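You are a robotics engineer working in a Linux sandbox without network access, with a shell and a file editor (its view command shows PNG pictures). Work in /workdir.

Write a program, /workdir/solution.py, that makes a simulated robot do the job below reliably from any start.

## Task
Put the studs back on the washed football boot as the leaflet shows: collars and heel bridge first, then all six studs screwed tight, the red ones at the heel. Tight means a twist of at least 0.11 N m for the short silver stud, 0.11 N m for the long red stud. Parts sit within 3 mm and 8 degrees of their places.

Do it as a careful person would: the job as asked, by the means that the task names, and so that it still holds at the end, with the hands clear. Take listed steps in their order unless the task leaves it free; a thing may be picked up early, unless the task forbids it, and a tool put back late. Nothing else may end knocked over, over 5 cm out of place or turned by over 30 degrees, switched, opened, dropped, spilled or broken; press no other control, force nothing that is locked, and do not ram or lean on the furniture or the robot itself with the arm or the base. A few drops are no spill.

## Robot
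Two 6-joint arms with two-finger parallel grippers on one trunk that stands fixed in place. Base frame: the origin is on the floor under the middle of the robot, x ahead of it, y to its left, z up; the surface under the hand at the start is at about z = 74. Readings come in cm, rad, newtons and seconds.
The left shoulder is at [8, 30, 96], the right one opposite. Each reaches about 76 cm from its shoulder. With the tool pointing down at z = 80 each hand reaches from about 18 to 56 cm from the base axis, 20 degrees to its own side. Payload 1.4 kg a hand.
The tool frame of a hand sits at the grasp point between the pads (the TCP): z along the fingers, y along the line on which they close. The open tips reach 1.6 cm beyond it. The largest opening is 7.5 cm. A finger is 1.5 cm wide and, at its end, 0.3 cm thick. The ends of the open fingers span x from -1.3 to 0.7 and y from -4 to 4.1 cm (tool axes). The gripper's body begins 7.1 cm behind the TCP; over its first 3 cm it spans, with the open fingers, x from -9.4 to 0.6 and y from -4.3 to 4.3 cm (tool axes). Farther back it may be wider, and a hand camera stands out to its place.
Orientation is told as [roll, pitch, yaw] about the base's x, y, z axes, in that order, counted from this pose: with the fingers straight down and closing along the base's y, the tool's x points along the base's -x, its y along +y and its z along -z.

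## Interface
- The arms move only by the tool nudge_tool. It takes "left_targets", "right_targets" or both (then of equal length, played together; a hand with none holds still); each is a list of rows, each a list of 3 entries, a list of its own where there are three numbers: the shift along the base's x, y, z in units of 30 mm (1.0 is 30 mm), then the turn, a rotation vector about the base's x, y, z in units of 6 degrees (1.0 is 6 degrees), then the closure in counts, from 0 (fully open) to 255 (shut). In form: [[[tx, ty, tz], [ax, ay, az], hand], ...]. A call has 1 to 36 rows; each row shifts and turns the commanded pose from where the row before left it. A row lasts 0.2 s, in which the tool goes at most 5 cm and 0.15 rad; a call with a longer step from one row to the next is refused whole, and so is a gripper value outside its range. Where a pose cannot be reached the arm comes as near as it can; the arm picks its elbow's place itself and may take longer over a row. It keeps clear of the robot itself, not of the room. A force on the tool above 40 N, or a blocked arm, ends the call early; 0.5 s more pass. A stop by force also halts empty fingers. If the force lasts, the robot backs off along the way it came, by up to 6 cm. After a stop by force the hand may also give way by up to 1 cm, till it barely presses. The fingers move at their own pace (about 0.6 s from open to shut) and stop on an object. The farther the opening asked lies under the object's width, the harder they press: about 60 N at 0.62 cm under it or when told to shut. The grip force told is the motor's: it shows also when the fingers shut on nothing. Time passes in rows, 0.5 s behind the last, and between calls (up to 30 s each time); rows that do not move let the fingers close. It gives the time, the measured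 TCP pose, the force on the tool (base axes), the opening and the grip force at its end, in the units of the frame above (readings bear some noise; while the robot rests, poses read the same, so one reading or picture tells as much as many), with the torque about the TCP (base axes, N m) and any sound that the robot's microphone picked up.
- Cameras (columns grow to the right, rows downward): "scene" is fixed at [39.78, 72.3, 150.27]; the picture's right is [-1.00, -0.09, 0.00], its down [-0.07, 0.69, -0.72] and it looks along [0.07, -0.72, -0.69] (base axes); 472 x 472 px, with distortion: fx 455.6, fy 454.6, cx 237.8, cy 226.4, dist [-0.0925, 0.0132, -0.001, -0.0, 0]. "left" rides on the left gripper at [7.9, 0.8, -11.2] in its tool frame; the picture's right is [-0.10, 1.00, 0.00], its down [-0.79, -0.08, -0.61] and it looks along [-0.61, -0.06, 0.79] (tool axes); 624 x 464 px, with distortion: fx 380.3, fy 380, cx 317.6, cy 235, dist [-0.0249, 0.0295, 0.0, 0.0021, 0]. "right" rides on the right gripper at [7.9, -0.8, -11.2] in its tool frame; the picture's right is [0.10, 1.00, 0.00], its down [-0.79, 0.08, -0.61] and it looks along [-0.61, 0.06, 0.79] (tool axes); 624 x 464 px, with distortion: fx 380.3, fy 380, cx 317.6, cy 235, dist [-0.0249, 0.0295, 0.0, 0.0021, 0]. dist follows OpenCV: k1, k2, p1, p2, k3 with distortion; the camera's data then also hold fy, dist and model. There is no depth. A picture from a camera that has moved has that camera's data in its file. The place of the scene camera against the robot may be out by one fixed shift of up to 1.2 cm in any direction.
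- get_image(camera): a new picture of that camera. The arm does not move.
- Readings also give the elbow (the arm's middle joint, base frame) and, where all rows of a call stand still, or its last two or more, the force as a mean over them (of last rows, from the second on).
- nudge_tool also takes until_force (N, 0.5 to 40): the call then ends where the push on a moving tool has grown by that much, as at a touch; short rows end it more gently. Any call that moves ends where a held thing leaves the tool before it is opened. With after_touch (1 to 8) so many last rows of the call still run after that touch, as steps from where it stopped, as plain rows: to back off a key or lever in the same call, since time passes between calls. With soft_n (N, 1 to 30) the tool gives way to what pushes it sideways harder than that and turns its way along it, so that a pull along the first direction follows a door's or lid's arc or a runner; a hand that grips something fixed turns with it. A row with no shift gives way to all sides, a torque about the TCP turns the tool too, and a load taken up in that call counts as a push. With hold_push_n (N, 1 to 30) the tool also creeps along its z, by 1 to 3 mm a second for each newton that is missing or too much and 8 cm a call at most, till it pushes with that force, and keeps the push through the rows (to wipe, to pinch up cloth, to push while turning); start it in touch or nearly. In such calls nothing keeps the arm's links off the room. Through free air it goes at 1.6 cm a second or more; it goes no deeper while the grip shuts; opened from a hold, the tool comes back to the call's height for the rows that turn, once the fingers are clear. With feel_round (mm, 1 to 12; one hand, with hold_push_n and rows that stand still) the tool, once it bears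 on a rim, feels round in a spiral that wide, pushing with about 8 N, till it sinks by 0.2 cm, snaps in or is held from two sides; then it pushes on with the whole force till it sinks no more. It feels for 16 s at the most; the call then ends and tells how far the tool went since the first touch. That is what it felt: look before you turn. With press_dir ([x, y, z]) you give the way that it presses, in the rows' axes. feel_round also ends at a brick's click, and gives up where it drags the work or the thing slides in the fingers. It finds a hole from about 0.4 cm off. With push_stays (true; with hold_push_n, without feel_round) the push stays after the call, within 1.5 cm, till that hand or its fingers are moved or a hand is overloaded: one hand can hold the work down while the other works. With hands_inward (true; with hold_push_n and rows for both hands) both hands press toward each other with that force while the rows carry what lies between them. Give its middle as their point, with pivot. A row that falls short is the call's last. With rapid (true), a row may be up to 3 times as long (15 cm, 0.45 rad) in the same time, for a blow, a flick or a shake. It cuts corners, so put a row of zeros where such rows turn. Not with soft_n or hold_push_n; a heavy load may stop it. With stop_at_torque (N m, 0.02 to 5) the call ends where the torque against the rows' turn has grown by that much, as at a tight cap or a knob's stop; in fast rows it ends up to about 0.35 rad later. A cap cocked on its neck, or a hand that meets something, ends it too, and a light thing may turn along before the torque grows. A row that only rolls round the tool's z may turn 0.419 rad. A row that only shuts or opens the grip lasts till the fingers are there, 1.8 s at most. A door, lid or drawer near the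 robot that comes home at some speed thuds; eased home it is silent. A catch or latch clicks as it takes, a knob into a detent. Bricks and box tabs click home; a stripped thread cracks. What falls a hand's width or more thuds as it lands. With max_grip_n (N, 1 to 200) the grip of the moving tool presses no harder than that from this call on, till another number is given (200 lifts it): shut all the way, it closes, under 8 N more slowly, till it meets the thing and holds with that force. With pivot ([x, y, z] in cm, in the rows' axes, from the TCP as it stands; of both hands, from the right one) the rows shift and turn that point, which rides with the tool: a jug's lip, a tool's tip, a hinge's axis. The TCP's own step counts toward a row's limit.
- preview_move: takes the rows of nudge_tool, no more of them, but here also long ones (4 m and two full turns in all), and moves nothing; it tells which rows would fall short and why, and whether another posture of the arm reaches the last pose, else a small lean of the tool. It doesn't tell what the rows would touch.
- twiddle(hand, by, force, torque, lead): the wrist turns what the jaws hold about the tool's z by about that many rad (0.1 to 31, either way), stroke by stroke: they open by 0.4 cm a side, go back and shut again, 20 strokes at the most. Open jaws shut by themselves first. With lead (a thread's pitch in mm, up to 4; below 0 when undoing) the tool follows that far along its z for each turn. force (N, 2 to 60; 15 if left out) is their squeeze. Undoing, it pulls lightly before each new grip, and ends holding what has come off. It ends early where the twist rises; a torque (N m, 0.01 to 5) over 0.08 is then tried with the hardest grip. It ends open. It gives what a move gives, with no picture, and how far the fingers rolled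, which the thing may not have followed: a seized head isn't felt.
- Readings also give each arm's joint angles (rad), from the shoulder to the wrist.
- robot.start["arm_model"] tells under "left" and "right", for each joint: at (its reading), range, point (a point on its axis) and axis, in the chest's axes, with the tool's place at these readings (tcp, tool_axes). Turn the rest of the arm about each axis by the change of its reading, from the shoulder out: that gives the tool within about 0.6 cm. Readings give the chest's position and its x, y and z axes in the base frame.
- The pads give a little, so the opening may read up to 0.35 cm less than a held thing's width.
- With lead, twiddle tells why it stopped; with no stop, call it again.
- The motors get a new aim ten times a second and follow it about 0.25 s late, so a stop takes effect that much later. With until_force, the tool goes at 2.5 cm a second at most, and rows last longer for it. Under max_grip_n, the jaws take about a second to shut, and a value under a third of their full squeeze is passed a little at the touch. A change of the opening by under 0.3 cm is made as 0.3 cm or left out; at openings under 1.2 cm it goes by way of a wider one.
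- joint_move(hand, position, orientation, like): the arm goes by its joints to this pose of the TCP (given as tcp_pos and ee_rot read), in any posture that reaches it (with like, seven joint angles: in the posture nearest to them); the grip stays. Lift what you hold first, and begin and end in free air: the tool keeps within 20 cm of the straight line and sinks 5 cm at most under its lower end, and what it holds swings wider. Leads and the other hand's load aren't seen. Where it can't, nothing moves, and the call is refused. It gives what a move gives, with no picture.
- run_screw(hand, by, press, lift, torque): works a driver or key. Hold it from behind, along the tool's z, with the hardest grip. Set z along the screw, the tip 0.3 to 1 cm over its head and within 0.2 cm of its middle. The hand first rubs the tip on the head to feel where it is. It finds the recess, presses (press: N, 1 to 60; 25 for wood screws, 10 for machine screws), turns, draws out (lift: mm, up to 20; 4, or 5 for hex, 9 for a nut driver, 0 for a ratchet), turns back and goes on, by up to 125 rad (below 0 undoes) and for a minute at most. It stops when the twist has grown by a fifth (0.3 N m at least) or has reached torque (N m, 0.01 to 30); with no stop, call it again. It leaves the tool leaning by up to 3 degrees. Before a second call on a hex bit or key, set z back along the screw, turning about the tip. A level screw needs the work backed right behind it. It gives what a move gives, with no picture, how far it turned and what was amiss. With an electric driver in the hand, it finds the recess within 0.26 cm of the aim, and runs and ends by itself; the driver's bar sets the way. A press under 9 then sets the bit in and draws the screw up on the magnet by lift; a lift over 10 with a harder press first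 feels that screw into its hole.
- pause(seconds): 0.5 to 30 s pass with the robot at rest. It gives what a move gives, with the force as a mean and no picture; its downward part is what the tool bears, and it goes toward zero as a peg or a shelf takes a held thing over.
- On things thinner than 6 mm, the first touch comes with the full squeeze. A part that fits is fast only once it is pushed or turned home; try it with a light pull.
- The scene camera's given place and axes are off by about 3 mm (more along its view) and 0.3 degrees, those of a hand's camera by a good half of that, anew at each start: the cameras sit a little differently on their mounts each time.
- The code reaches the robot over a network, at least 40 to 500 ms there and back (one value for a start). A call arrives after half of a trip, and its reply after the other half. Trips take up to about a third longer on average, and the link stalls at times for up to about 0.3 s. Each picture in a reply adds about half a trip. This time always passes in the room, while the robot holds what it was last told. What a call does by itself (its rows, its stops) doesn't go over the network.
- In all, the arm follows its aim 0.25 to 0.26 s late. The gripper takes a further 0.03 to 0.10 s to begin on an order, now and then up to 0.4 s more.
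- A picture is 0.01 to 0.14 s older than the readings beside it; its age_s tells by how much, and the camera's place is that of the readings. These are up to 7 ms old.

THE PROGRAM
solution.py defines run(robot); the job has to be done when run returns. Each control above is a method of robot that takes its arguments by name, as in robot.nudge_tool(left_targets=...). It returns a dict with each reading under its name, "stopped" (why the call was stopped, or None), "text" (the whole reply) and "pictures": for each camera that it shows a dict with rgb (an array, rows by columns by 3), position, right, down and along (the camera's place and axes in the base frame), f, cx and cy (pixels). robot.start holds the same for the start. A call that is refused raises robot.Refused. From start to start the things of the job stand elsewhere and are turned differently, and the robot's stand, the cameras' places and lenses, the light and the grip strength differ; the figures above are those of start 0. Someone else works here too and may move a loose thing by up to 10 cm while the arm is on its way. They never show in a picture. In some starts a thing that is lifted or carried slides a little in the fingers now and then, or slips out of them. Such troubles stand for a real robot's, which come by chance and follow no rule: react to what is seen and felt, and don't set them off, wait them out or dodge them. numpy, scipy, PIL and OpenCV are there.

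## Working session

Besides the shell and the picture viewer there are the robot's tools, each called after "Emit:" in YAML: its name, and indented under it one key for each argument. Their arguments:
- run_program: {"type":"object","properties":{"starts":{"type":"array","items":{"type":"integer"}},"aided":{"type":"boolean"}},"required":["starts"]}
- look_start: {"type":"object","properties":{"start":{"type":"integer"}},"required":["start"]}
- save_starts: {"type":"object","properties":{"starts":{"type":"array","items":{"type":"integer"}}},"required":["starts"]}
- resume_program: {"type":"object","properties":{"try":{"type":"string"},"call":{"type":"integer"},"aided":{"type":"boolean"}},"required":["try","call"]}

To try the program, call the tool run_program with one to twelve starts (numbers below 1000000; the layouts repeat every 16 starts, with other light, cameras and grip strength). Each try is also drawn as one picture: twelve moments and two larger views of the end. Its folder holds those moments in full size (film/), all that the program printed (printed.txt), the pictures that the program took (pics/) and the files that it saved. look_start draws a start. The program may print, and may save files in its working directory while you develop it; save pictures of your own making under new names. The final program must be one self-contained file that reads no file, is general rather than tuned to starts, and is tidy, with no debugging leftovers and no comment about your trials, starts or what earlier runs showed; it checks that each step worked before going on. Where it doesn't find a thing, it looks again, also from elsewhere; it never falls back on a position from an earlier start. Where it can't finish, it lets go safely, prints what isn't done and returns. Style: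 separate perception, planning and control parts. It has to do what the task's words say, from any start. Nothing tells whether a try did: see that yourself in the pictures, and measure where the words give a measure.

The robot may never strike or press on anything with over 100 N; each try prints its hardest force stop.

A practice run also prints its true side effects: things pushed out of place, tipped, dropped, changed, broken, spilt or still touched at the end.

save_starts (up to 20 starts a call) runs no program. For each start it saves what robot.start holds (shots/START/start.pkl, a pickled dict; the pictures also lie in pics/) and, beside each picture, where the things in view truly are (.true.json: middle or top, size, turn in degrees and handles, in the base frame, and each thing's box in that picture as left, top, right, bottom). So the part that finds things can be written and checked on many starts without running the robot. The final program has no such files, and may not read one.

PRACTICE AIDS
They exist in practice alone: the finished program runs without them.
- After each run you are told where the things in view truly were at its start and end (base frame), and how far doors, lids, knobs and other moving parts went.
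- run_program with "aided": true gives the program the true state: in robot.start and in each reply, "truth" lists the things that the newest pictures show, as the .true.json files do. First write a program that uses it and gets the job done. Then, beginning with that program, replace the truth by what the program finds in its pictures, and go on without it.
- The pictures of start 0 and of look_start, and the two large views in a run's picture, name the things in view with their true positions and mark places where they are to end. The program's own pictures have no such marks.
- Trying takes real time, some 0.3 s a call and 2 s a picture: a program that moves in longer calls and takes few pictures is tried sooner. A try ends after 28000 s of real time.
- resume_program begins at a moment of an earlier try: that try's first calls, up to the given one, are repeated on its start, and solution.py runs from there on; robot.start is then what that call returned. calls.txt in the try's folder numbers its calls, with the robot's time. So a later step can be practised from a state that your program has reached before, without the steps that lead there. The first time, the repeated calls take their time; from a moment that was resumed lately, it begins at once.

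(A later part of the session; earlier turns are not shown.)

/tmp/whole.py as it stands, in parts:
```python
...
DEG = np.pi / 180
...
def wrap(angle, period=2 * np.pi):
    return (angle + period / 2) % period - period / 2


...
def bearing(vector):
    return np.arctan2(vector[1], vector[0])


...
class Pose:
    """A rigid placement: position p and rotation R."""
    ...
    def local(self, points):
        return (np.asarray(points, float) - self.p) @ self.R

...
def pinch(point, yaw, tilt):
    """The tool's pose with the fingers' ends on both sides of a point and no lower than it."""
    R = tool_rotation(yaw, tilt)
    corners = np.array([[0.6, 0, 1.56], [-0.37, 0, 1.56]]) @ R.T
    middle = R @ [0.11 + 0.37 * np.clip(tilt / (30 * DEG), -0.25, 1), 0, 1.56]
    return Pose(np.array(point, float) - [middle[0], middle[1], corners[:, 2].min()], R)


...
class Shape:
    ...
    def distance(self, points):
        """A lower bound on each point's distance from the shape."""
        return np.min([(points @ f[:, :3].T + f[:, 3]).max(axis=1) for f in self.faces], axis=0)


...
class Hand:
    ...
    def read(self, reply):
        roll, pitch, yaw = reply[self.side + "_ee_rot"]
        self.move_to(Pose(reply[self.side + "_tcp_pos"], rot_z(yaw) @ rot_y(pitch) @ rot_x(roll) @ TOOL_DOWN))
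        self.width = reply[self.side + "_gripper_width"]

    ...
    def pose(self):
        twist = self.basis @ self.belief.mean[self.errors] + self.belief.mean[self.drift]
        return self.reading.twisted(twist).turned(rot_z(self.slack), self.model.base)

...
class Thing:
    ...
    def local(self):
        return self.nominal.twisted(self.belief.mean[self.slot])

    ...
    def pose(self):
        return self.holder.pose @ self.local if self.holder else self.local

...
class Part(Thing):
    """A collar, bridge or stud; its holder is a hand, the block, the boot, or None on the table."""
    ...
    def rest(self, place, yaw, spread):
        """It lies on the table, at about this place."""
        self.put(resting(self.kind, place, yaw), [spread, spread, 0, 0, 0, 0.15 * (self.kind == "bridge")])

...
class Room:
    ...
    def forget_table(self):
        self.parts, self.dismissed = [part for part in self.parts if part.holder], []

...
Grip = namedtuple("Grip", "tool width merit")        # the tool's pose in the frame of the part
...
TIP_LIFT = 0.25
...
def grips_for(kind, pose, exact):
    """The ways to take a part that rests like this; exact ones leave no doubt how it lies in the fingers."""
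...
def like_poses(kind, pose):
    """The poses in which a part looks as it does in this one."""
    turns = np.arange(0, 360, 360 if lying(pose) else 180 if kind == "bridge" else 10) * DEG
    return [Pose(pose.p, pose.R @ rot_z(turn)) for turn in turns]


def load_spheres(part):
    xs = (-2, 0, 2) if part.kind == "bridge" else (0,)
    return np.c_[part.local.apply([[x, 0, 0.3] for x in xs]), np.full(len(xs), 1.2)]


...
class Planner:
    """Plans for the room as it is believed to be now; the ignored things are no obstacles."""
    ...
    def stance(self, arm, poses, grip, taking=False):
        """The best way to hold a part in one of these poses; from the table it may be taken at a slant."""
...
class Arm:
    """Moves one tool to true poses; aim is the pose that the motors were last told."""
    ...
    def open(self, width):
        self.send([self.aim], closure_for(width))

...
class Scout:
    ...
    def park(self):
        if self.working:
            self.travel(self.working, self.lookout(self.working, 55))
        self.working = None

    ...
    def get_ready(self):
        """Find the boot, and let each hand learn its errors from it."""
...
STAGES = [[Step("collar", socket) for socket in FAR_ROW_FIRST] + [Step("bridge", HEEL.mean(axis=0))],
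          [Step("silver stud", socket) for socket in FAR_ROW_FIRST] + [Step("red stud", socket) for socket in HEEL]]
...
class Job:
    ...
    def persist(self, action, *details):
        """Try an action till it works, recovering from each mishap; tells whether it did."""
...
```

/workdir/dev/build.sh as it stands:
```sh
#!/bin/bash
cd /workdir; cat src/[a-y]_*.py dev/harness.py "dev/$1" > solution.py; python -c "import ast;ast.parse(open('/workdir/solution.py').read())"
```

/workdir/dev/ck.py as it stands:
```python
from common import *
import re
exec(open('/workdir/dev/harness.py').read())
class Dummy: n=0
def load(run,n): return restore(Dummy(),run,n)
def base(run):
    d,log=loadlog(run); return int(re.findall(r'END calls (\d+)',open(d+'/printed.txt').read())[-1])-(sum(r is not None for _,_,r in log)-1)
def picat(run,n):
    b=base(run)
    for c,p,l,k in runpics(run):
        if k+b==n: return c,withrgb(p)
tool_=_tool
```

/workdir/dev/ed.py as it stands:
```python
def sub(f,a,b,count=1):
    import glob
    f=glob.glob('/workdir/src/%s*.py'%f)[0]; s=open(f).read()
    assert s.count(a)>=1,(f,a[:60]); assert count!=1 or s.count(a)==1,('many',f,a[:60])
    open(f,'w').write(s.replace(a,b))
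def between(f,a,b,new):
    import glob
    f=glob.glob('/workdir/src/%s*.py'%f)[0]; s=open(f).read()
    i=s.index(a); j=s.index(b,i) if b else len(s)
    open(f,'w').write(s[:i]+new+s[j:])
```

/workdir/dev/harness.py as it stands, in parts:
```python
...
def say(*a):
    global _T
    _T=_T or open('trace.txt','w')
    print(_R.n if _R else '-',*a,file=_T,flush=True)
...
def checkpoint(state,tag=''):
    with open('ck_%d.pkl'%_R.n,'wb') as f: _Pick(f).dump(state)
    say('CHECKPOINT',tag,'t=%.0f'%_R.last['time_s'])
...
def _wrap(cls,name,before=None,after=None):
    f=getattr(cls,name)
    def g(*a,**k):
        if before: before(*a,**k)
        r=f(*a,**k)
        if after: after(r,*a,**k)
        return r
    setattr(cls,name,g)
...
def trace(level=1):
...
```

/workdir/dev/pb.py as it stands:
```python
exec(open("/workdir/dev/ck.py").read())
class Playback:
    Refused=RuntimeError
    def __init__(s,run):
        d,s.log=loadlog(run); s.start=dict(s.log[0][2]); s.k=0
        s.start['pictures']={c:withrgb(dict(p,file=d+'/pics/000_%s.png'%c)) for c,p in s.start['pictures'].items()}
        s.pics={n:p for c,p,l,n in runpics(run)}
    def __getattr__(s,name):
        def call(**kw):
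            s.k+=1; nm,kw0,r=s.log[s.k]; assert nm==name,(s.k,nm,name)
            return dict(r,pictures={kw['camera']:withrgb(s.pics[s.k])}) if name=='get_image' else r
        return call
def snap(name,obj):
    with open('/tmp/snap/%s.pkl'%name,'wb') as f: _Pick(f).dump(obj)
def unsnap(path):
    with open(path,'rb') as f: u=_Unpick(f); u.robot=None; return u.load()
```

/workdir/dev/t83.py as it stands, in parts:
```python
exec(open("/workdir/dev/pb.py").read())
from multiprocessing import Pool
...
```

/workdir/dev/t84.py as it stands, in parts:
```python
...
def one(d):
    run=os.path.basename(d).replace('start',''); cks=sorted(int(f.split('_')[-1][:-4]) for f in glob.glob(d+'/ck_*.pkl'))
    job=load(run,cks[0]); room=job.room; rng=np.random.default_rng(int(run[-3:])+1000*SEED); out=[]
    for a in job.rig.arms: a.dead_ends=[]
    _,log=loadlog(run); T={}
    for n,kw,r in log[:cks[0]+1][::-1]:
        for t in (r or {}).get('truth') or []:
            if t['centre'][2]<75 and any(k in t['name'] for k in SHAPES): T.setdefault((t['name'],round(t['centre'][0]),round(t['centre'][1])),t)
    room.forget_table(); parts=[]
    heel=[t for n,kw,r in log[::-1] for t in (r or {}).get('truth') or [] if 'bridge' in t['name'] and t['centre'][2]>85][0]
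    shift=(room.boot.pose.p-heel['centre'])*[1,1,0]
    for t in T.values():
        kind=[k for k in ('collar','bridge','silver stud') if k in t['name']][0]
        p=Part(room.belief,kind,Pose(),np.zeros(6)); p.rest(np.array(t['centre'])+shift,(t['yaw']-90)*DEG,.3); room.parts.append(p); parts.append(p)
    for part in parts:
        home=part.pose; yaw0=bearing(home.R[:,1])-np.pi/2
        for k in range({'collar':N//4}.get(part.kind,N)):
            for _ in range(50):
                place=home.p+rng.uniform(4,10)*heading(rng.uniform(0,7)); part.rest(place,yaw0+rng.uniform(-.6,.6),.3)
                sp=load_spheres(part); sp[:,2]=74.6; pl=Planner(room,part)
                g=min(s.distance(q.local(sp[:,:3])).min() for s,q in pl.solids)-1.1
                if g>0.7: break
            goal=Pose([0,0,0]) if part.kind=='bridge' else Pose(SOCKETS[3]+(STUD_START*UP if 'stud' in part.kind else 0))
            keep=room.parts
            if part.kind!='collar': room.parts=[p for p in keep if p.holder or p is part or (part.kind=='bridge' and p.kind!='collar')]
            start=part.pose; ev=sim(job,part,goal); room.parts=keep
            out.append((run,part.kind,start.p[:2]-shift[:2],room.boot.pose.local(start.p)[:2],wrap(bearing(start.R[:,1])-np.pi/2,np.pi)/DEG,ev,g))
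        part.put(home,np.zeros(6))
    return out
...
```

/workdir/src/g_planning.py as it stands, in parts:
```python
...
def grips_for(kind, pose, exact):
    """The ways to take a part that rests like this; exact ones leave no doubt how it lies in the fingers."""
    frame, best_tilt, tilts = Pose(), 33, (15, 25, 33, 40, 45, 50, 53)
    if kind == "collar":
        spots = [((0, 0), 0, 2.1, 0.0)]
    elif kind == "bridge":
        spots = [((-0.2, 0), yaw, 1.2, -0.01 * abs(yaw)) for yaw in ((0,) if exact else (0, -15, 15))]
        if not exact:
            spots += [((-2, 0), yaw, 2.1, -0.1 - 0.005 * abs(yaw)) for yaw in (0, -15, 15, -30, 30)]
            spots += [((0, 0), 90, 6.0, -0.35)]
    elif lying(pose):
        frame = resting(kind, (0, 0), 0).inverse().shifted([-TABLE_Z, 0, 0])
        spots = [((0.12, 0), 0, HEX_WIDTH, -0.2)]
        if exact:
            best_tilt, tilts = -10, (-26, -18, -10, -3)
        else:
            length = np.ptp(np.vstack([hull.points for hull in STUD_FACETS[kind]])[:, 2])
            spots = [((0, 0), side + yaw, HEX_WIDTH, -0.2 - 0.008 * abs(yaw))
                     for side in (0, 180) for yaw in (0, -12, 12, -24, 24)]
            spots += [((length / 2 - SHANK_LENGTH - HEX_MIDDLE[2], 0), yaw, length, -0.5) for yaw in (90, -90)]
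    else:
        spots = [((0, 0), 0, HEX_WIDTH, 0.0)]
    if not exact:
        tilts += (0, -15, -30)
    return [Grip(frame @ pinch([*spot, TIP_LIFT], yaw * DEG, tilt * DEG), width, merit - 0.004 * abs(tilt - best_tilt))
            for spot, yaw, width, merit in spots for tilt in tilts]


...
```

```bash
cd /workdir/dev; cat > t86.py <<'E'
exec(open("/workdir/dev/pb.py").read())
from multiprocessing import Pool
HOME={336:(73,19.2,116,(55,6.8)),321:(77,37.6,-70,(50,21.8)),338:(75.6,27.8,127,(50,11.8)),328:(73.9,21.4,-144,(50,11.8)),350:(67.7,37.2,-142,(50,21.8))}
def extra(yaws,tilts=(33,40,45,50,53),at=(-2,0),w=2.1): return [Grip(pinch([*at,TIP_LIFT],y*DEG,t*DEG),w,0) for y in yaws for t in tilts]
def one(s):
    d=glob.glob('/workdir/runs/05[24]_start%d'%s)[0]; run=os.path.basename(d).replace('start',''); cks=sorted(int(f.split('_')[-1][:-4]) for f in glob.glob(d+'/ck_*.pkl'))
    Arm.dead_ends=[]; job=load(run,cks[4]); room=job.room; room.forget_table(); x,y,yaw,heel=HOME[s]; shift=room.boot.pose.p[:2]-heel
    part=Part(room.belief,'bridge',Pose(),np.zeros(6)); lines=['layout %d'%(s%16)]
    for dx in range(8,-5,-2):
        row=''
        for dy in range(10,-11,-2):
            p=np.array([x+dx,y+dy]); part.rest(p+shift,(yaw-90)*DEG,.3); P=Planner(room); sp=load_spheres(part); sp[:,2]=74.6
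            g=min(sh.distance(q.local(sp[:,:3])).min() for sh,q in P.solids)-1.1
            def ok(grips): return any(P.stance(job.rig.arms[0],like_poses('bridge',part.pose),g,True).score>0 for g in grips)
            c=' ' if g<.7 or np.hypot(dx,dy)>10.3 else '.' if ok(grips_for('bridge',part.pose,False)) else 'a' if ok(extra((45,-45))) else 'b' if ok(extra((0,15,-15,30,-30),(56,))) else 'c' if ok(extra((75,-75,105,-105),at=(0,0),w=6)) else 'X' if np.hypot(p[0]-6,p[1]-30)<72.5 else '-'
            row+=c+' '
        lines.append('%5.1f '%(x+dx)+row)
    return lines
R=Pool(2).map(one,list(HOME),1)
for rows in zip(*R): print(' | '.join(r.ljust(28) for r in rows))
E
timeout 500 python t86.py
```

```text
layout 0                     | layout 1                     | layout 2                     | layout 8                     | layout 14                   
 81.0     - - - - -          |  85.0     - - - - - - -      |  83.6     - - - - - -        |  81.9     - - - - - - -      |  75.7     a a a . .         
 79.0   - - - - - -          |  83.0   - - - - - - - - -    |  81.6   - - - - - - - -      |  79.9   - - - - - - - -      |  73.7   . . . . . .         
 77.0   . . . . X X          |  81.0   - - - - - - - - -    |  79.6   - - - - - - - -      |  77.9   X X X X X - - -      |  71.7   . . . . . .         
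 75.0 . . . . . . . .        |  79.0 - - - . . . . . . . .  |  77.6 . . . . . . . X X      |  75.9 a a a a a a a a a      |  69.7 . . . . . . .         
 73.0 . . . . . . . . . a a  |  77.0 . . . . . . . . . . .  |  75.6 . . . . . . . X X      |  73.9 . . . . . . . . .      |  67.7 . . . . . . . . . . . 
 71.0 . . . . . . . . . a X  |  75.0 . . . . . . . . . . .  |  73.6 . . . . . . . a X      |  71.9 . . . . . . . . .      |  65.7 . . . . . . . . . . . 
 69.0   . . . . . . . . a    |  73.0   . . . . . . . . .    |  71.6   . . . . . . a X      |  69.9   . . . . . . . .      |  63.7   . . . . . . . . .   
```

```bash
cd /workdir/dev; cat > /tmp/e.py <<'E'
from ed import *
sub('g_','''for yaw in (0, -15, 15, -30, 30)]''','''for yaw in range(-45, 46, 15)]''')
E
PYTHONPATH=.:$PYTHONPATH python /tmp/e.py; cat > ring45.py <<'E'
def main(robot):
    global grips_for
    trace(2); job=Job(robot); job.scout.get_ready(); job.room.forget_table()
    g0=grips_for; first=[True]
    def forced(kind,pose,exact):
        G=g0(kind,pose,exact)
        if kind=='bridge' and not exact and first[0]: G=[g for g in G if g.width==2.1 and abs(abs(wrap(bearing(g.tool.R[:,1])-np.pi/2))-45*DEG)<.01]
        return G
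    grips_for=forced
    _wrap(Fitter,'set_down',after=lambda r,f,arm,part,spot:(first.__setitem__(0,False),say('down',spot.p,part.pose.p)))
    print('done',job.persist(job.do,STAGES[0][-1])); job.scout.park(); checkpoint(job,'end')
E
./build.sh ring45.py
```

```text
(no output)
```

Emit:
run_program:
  starts: [328,350,338,329,343]
  aided: true

```text
start 328: the program ran to its end; ended at 189 s after 94 calls; force stops 0; side effects: none; picture: runs/057_start328/film.png
truly, at the start (base frame, cm): yellow stud collar middle [59.0, 24.9, 74.5], turned -152.0 degrees; yellow stud collar middle [46.2, 43.6, 74.5], turned -119.0 degrees; yellow stud collar middle [42.0, 13.8, 74.5], turned -110.0 degrees; yellow stud collar middle [50.2, 27.0, 74.5], turned 44.0 degrees; white heel bridge middle [73.9, 21.4, 74.5], turned -144.0 degrees; short silver stud middle [45.2, -27.4, 76.0], turned -76.0 degrees; short silver stud middle [46.3, -31.9, 76.0], turned -59.0 degrees; short silver stud middle [49.5, -26.3, 76.0], turned -42.0 degrees; short silver stud middle [50.7, -30.8, 76.0], turned -25.0 degrees; long red stud middle [53.9, -25.2, 76.3], turned -8.0 degrees; long red stud middle [55.0, -29.7, 76.3], turned 9.0 degrees; stud block middle [50.1, -28.5, 75.0], turned -76.0 degrees; leaflet middle [78.1, -9.7, 87.3], turned -95.0 degrees
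truly, at the end (base frame, cm): yellow stud collar middle [59.0, 24.9, 74.5], turned -152.0 degrees; yellow stud collar middle [46.2, 43.6, 74.5], turned -119.0 degrees; yellow stud collar middle [42.0, 13.8, 74.5], turned -110.0 degrees; yellow stud collar middle [50.2, 27.0, 74.5], turned 44.0 degrees; white heel bridge middle [50.0, 11.8, 89.8], turned 90.0 degrees; short silver stud middle [45.2, -27.4, 76.0], turned -76.0 degrees; short silver stud middle [46.3, -31.9, 76.0], turned -59.0 degrees; short silver stud middle [49.5, -26.3, 76.0], turned -42.0 degrees; short silver stud middle [50.7, -30.8, 76.0], turned -25.0 degrees; long red stud middle [53.9, -25.2, 76.3], turned -8.0 degrees; long red stud middle [55.0, -29.7, 76.3], turned 9.0 degrees; stud block middle [50.1, -28.5, 75.0], turned -76.0 degrees
done True
END calls 94 time 189.3 cpu 17

start 350: the program ran to its end; ended at 134 s after 66 calls; force stops 0; side effects: none; picture: runs/057_start350/film.png
truly, at the start (base frame, cm): yellow stud collar middle [41.6, 39.6, 74.5], turned 118.0 degrees; yellow stud collar middle [57.2, 41.9, 74.5], turned -98.0 degrees; yellow stud collar middle [61.6, 27.4, 74.5], turned -64.0 degrees; yellow stud collar middle [43.0, 49.6, 74.5], turned -170.0 degrees; white heel bridge middle [67.7, 37.2, 74.5], turned -142.0 degrees; short silver stud middle [42.8, -2.7, 76.0], turned -128.0 degrees; short silver stud middle [48.3, -20.0, 74.7], turned -84.0 degrees; short silver stud middle [46.3, -5.4, 76.0], turned -94.0 degrees; short silver stud middle [43.5, -9.1, 76.0], turned -77.0 degrees; long red stud middle [49.8, -8.2, 76.3], turned -60.0 degrees; long red stud middle [47.0, -11.8, 76.3], turned -43.0 degrees; stud block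 middle [44.9, -7.2, 75.0], turned -128.0 degrees; leaflet middle [80.5, 10.3, 87.3], turned -93.0 degrees
truly, at the end (base frame, cm): yellow stud collar middle [41.6, 39.6, 74.5], turned 118.0 degrees; yellow stud collar middle [57.2, 41.9, 74.5], turned -98.0 degrees; yellow stud collar middle [61.6, 27.4, 74.5], turned -64.0 degrees; yellow stud collar middle [43.0, 49.6, 74.5], turned -170.0 degrees; white heel bridge middle [50.0, 21.8, 89.8], turned -89.0 degrees; short silver stud middle [42.8, -2.7, 76.0], turned -128.0 degrees; short silver stud middle [48.3, -20.0, 74.7], turned -84.0 degrees; short silver stud middle [46.3, -5.4, 76.0], turned -94.0 degrees; short silver stud middle [43.5, -9.1, 76.0], turned -77.0 degrees; long red stud middle [49.8, -8.2, 76.3], turned -60.0 degrees; long red stud middle [47.0, -11.8, 76.3], turned -43.0 degrees; black drip cup middle [-6.7, -68.3, 75.0], turned 175.0 degrees
Trouble: the bridge is not where it was.
done True
END calls 66 time 134.1 cpu 13

start 338: the program ran to its end; ended at 149 s after 90 calls; force stops 0; side effects: none; picture: runs/057_start338/film.png
truly, at the start (base frame, cm): yellow stud collar middle [38.8, 19.6, 74.5], turned -72.0 degrees; yellow stud collar middle [53.8, 29.1, 74.5], turned 114.0 degrees; yellow stud collar middle [43.4, 12.7, 74.5], turned 93.0 degrees; yellow stud collar middle [43.8, 31.0, 74.5], turned 57.0 degrees; white heel bridge middle [75.6, 27.8, 74.5], turned 127.0 degrees; short silver stud middle [39.5, -23.7, 76.0], turned -68.0 degrees; short silver stud middle [41.3, -27.9, 76.0], turned -51.0 degrees; short silver stud middle [43.7, -22.0, 76.0], turned -34.0 degrees; short silver stud middle [45.4, -26.2, 76.0], turned -17.0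 degrees; long red stud middle [47.9, -20.3, 76.3], turned 0.0 degrees; long red stud middle [49.6, -24.6, 76.3], turned 17.0 degrees; stud block middle [44.6, -24.1, 75.0], turned -68.0 degrees; leaflet middle [72.0, -2.7, 87.3], turned -86.0 degrees
truly, at the end (base frame, cm): yellow stud collar middle [38.8, 19.6, 74.5], turned -72.0 degrees; yellow stud collar middle [53.8, 29.1, 74.5], turned 114.0 degrees; yellow stud collar middle [43.4, 12.7, 74.5], turned 93.0 degrees; yellow stud collar middle [43.8, 31.0, 74.5], turned 57.0 degrees; white heel bridge middle [50.0, 11.8, 89.8], turned 91.0 degrees; short silver stud middle [39.5, -23.7, 76.0], turned -68.0 degrees; short silver stud middle [41.3, -27.9, 76.0], turned -51.0 degrees; short silver stud middle [43.7, -22.0, 76.0], turned -34.0 degrees; short silver stud middle [45.4, -26.2, 76.0], turned -17.0 degrees; long red stud middle [47.9, -20.3, 76.3], turned 0.0 degrees; long red stud middle [49.6, -24.6, 76.3], turned 17.0 degrees; stud block middle [44.6, -24.1, 75.0], turned -68.0 degrees
Trouble: the bridge is not where it was.
done True
END calls 90 time 148.7 cpu 24

start 329: the program ran to its end; ended at 132 s after 84 calls; force stops 0; side effects: none; picture: runs/057_start329/film.png
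truly, at the start (base frame, cm): yellow stud collar middle [55.9, 29.4, 74.5], turned 89.0 degrees; yellow stud collar middle [50.0, 43.9, 74.5], turned 97.0 degrees; yellow stud collar middle [62.4, 25.1, 74.5], turned 43.0 degrees; yellow stud collar middle [52.0, 31.0, 74.5], turned -163.0 degrees; white heel bridge middle [67.0, 39.3, 74.5], turned 174.0 degrees; short silver stud middle [40.2, -14.7, 76.0], turned -79.0 degrees; short silver stud middle [41.1, -19.2, 76.0], turned -62.0 degrees; short silver stud middle [44.6, -13.8, 76.0], turned -45.0 degrees; short silver stud middle [45.5, -18.4, 76.0], turned -28.0 degrees; long red stud middle [49.0, -13.0, 76.3], turned -11.0 degrees; long red stud middle [49.9, -17.5, 76.3], turned 6.0 degrees; stud block middle [45.0, -16.1, 75.0], turned -79.0 degrees
truly, at the end (base frame, cm): yellow stud collar middle [55.9, 29.4, 74.5], turned 89.0 degrees; yellow stud collar middle [50.0, 43.9, 74.5], turned 97.0 degrees; yellow stud collar middle [62.4, 25.1, 74.5], turned 43.0 degrees; yellow stud collar middle [52.0, 31.0, 74.5], turned -163.0 degrees; white heel bridge middle [55.0, 16.8, 89.8], turned 90.0 degrees; short silver stud middle [40.2, -14.7, 76.0], turned -79.0 degrees; short silver stud middle [41.1, -19.2, 76.0], turned -62.0 degrees; short silver stud middle [44.6, -13.8, 76.0], turned -45.0 degrees; short silver stud middle [45.5, -18.4, 76.0], turned -28.0 degrees; long red stud middle [49.0, -13.0, 76.3], turned -11.0 degrees; long red stud middle [49.9, -17.5, 76.3], turned 6.0 degrees; black drip cup middle [-1.7, -73.3, 75.0], turned 175.0 degrees
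done True
END calls 84 time 131.8 cpu 15

start 343: the program ran to its end; ended at 129 s after 86 calls; force stops 0; side effects: none; picture: runs/057_start343/film.png
truly, at the start (base frame, cm): yellow stud collar middle [35.1, 13.7, 74.5], turned 6.0 degrees; yellow stud collar middle [43.5, 17.8, 74.5], turned -135.0 degrees; yellow stud collar middle [51.5, 9.0, 74.5], turned -157.0 degrees; yellow stud collar middle [37.5, 19.4, 74.5], turned -68.0 degrees; white heel bridge middle [62.3, 16.4, 74.5], turned -170.0 degrees; short silver stud middle [43.4, -38.6, 76.0], turned -59.0 degrees; short silver stud middle [45.7, -42.6, 76.0], turned -42.0 degrees; short silver stud middle [47.2, -36.4, 76.0], turned -25.0 degrees; short silver stud middle [49.6, -40.3, 76.0], turned -8.0 degrees; long red stud middle [53.5, -38.0, 76.3], turned 26.0 degrees; stud block middle [48.4, -38.3, 75.0], turned -59.0 degrees
truly, at the end (base frame, cm): yellow stud collar middle [35.1, 13.7, 74.5], turned 6.0 degrees; yellow stud collar middle [43.5, 17.8, 74.5], turned -135.0 degrees; yellow stud collar middle [51.5, 9.0, 74.5], turned -157.0 degrees; yellow stud collar middle [37.5, 19.4, 74.5], turned -68.0 degrees; white heel bridge middle [49.9, 1.8, 89.8], turned -90.0 degrees; short silver stud middle [43.4, -38.6, 76.0], turned -59.0 degrees; short silver stud middle [45.7, -42.6, 76.0], turned -42.0 degrees; short silver stud middle [47.2, -36.4, 76.0], turned -25.0 degrees; short silver stud middle [49.6, -40.3, 76.0], turned -8.0 degrees; long red stud middle [51.1, -34.1, 76.3], turned 9.0 degrees; long red stud middle [53.5, -38.0, 76.3], turned 26.0 degrees; stud block middle [48.4, -38.3, 75.0], turned -59.0 degrees
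done True
END calls 86 time 129.2 cpu 16
```

```bash
cd /workdir/runs; for s in 328 350 338 329 343; do echo == $s; grep -E "choose|took|down|MISHAP|seated|STOP| shut" 057_start$s/trace.txt | cut -c1-150; done
```

```text
== 328
21 choose -0.00 left bridge [74.16 20.81 74.  ] grip [76.23 19.08 75.71] y-188 t50 to [35.1   2.71 74.  ]
23 choose -0.03 left bridge [74.03 21.09 74.  ] grip [76.07 19.33 75.71] y-189 t50 to [35.    2.58 74.  ]
31  shut l p [72.05 22.79 75.7 ] lag [0.26 0.2  0.46] F [13.5 -0.3 -0.1] w 1.98
32 took 1.95 [ 0.05  0.   -0.06]
49 down [35.    2.58 74.  ] [35.43  2.2  74.  ]
49 choose 0.79 left bridge [35.43  2.2  74.  ] grip [35.27  1.92 75.91] y60 t15 to [50.13 11.66 89.43]
52 choose 0.77 right bridge [35.93  1.71 74.  ] grip [35.53  0.7  75.71] y68 t50 to [50.16 11.57 89.29]
66  shut r p [35.21  0.87 75.67] lag [-0.14 -0.09 -0.2 ] F [-1.6 -2.2  1.4] w 1.29
67 took 1.29 [-0.04  0.   -0.01]
93 seated [49.98 11.51 89.19] ([50.0, 11.8, 89.8], 90.0, 0)
== 350
24 choose 0.65 left bridge [67.37 37.37 74.  ] grip [69.04 35.74 75.89] y-187 t33 to [34.51  1.31 74.  ]
26 choose 0.65 left bridge [67.21 37.97 74.  ] grip [68.86 36.32 75.89] y-188 t33 to [34.55  1.24 74.  ]
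28 MISHAP the bridge is not where it was  
31 choose 0.90 left bridge [62.36 33.01 74.  ] grip [62.74 32.48 75.89] y-235 t33 to [49.6  22.2  89.36]
33 choose 0.90 left bridge [62.13 33.57 74.  ] grip [62.49 33.03 75.89] y-236 t33 to [49.66 22.17 89.37]
42  shut l p [61.77 34.16 75.65] lag [0.14 0.01 0.17] F [-12.5  -3.5   1.3] w 1.3
43 took 1.3 [-0.18  0.   -0.17]
65 seated [49.46 22.04 89.29] ([50.0, 21.8, 89.8], -89.0, 0)
== 338
21 choose 0.53 left bridge [75.34 27.9  74.  ] grip [77.83 28.96 75.71] y-188 t50 to [34.77  2.96 74.  ]
23 choose 0.52 left bridge [75.   28.31 74.  ] grip [77.5  29.33 75.71] y-189 t50 to [34.65  2.8  74.  ]
25 MISHAP the bridge is not where it was  
28 choose 0.02 left bridge [68.59 23.3  74.  ] grip [71.18 24.26 75.67] y-191 t53 to [34.65  2.79 74.  ]
30 choose 0.15 left bridge [68.31 23.89 74.  ] grip [70.81 24.91 75.71] y-190 t50 to [34.69  2.77 74.  ]
38  shut l p [65.75 22.79 75.71] lag [ 0.27 -0.02  0.49] F [4.2 0.1 1. ] w 1.96
39 took 1.96 [ 0.08 -0.   -0.07]
56 down [34.69  2.77 74.  ] [35.15  2.36 74.  ]
56 choose 0.92 left bridge [35.15  2.36 74.  ] grip [34.5   2.36 75.89] y0 t33 to [49.69 11.91 89.4 ]
59 choose 0.93 left bridge [35.3  2.1 74. ] grip [35.94  2.03 75.89] y-186 t33 to [49.71 11.86 89.35]
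68  shut l p [34.6   2.27 75.83] lag [0.07 0.13 0.16] F [-0.6  0.8  0.2] w 1.29
69 took 1.29 [-0.02 -0.   -0.05]
89 seated [49.69 11.84 89.26] ([50.0, 11.8, 89.8], 91.0, 0)
== 329
21 choose 0.59 left bridge [67.09 39.36 74.  ] grip [66.39 36.97 75.83] y39 t40 to [40.04  8.05 74.  ]
23 choose 0.59 left bridge [66.81 40.04 74.  ] grip [66.07 37.66 75.83] y38 t40 to [40.05  8.09 74.  ]
31  shut l p [65.79 37.6  75.67] lag [ 0.15 -0.07  0.16] F [-8.1 -0.2  0.8] w 1.98
32 took 1.98 [-0.11  0.   -0.12]
48 down [40.05  8.09 74.  ] [40.69  7.59 74.  ]
48 choose 0.94 left bridge [40.69  7.59 74.  ] grip [40.04  7.59 75.89] y0 t33 to [55.02 17.1  89.32]
50 choose 0.96 left bridge [41.08  6.83 74.  ] grip [41.71  6.69 75.89] y-193 t33 to [55.01 17.04 89.32]
58  shut l p [40.37  7.1  75.87] lag [0.01 0.04 0.14] F [ 0.2 -1.   1.1] w 1.3
59 took 1.3 [-0.01 -0.   -0.02]
83 seated [54.88 16.99 89.23] ([55.0, 16.8, 89.8], 90.0, 0)
== 343
24 choose 0.64 left bridge [61.7  15.81 74.  ] grip [62.44 13.59 75.89] y-214 t33 to [34.1  -7.41 74.  ]
26 choose 0.63 left bridge [61.2  15.89 74.  ] grip [61.89 13.65 75.89] y-216 t33 to [34.07 -7.38 74.  ]
33  shut l p [60.63 18.07 75.67] lag [0.06 0.08 0.15] F [-1.3 -0.1  0.9] w 1.97
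34 took 1.97 [-0.12 -0.   -0.18]
50 down [34.07 -7.38 74.  ] [34.24 -7.72 74.  ]
50 choose 0.93 left bridge [34.24 -7.72 74.  ] grip [34.24 -8.37 75.89] y90 t33 to [49.22  1.49 89.35]
52 choose 0.94 left bridge [35.35 -7.71 74.  ] grip [35.59 -8.31 75.89] y-248 t33 to [49.27  1.45 89.3 ]
60  shut l p [35.14 -7.22 75.89] lag [-0.1   0.03  0.07] F [ 0.4 -1.2  0.3] w 1.3
61 took 1.3 [ 0.09  0.   -0.06]
85 seated [49.41  1.39 89.26] ([49.9, 1.8, 89.8], -90.0, 0)
```

```bash
cd /workdir; cat src/[a-y]_*.py > solution.py; awk 'length>120{print FNR": "$0}' solution.py; python -c "import solution; print('ok')"; grep -c -E "truth|harness|_pickle" solution.py; cp -r src /tmp/src_058; cp solution.py /tmp/solution_058.py
```

```text
ok
0
```

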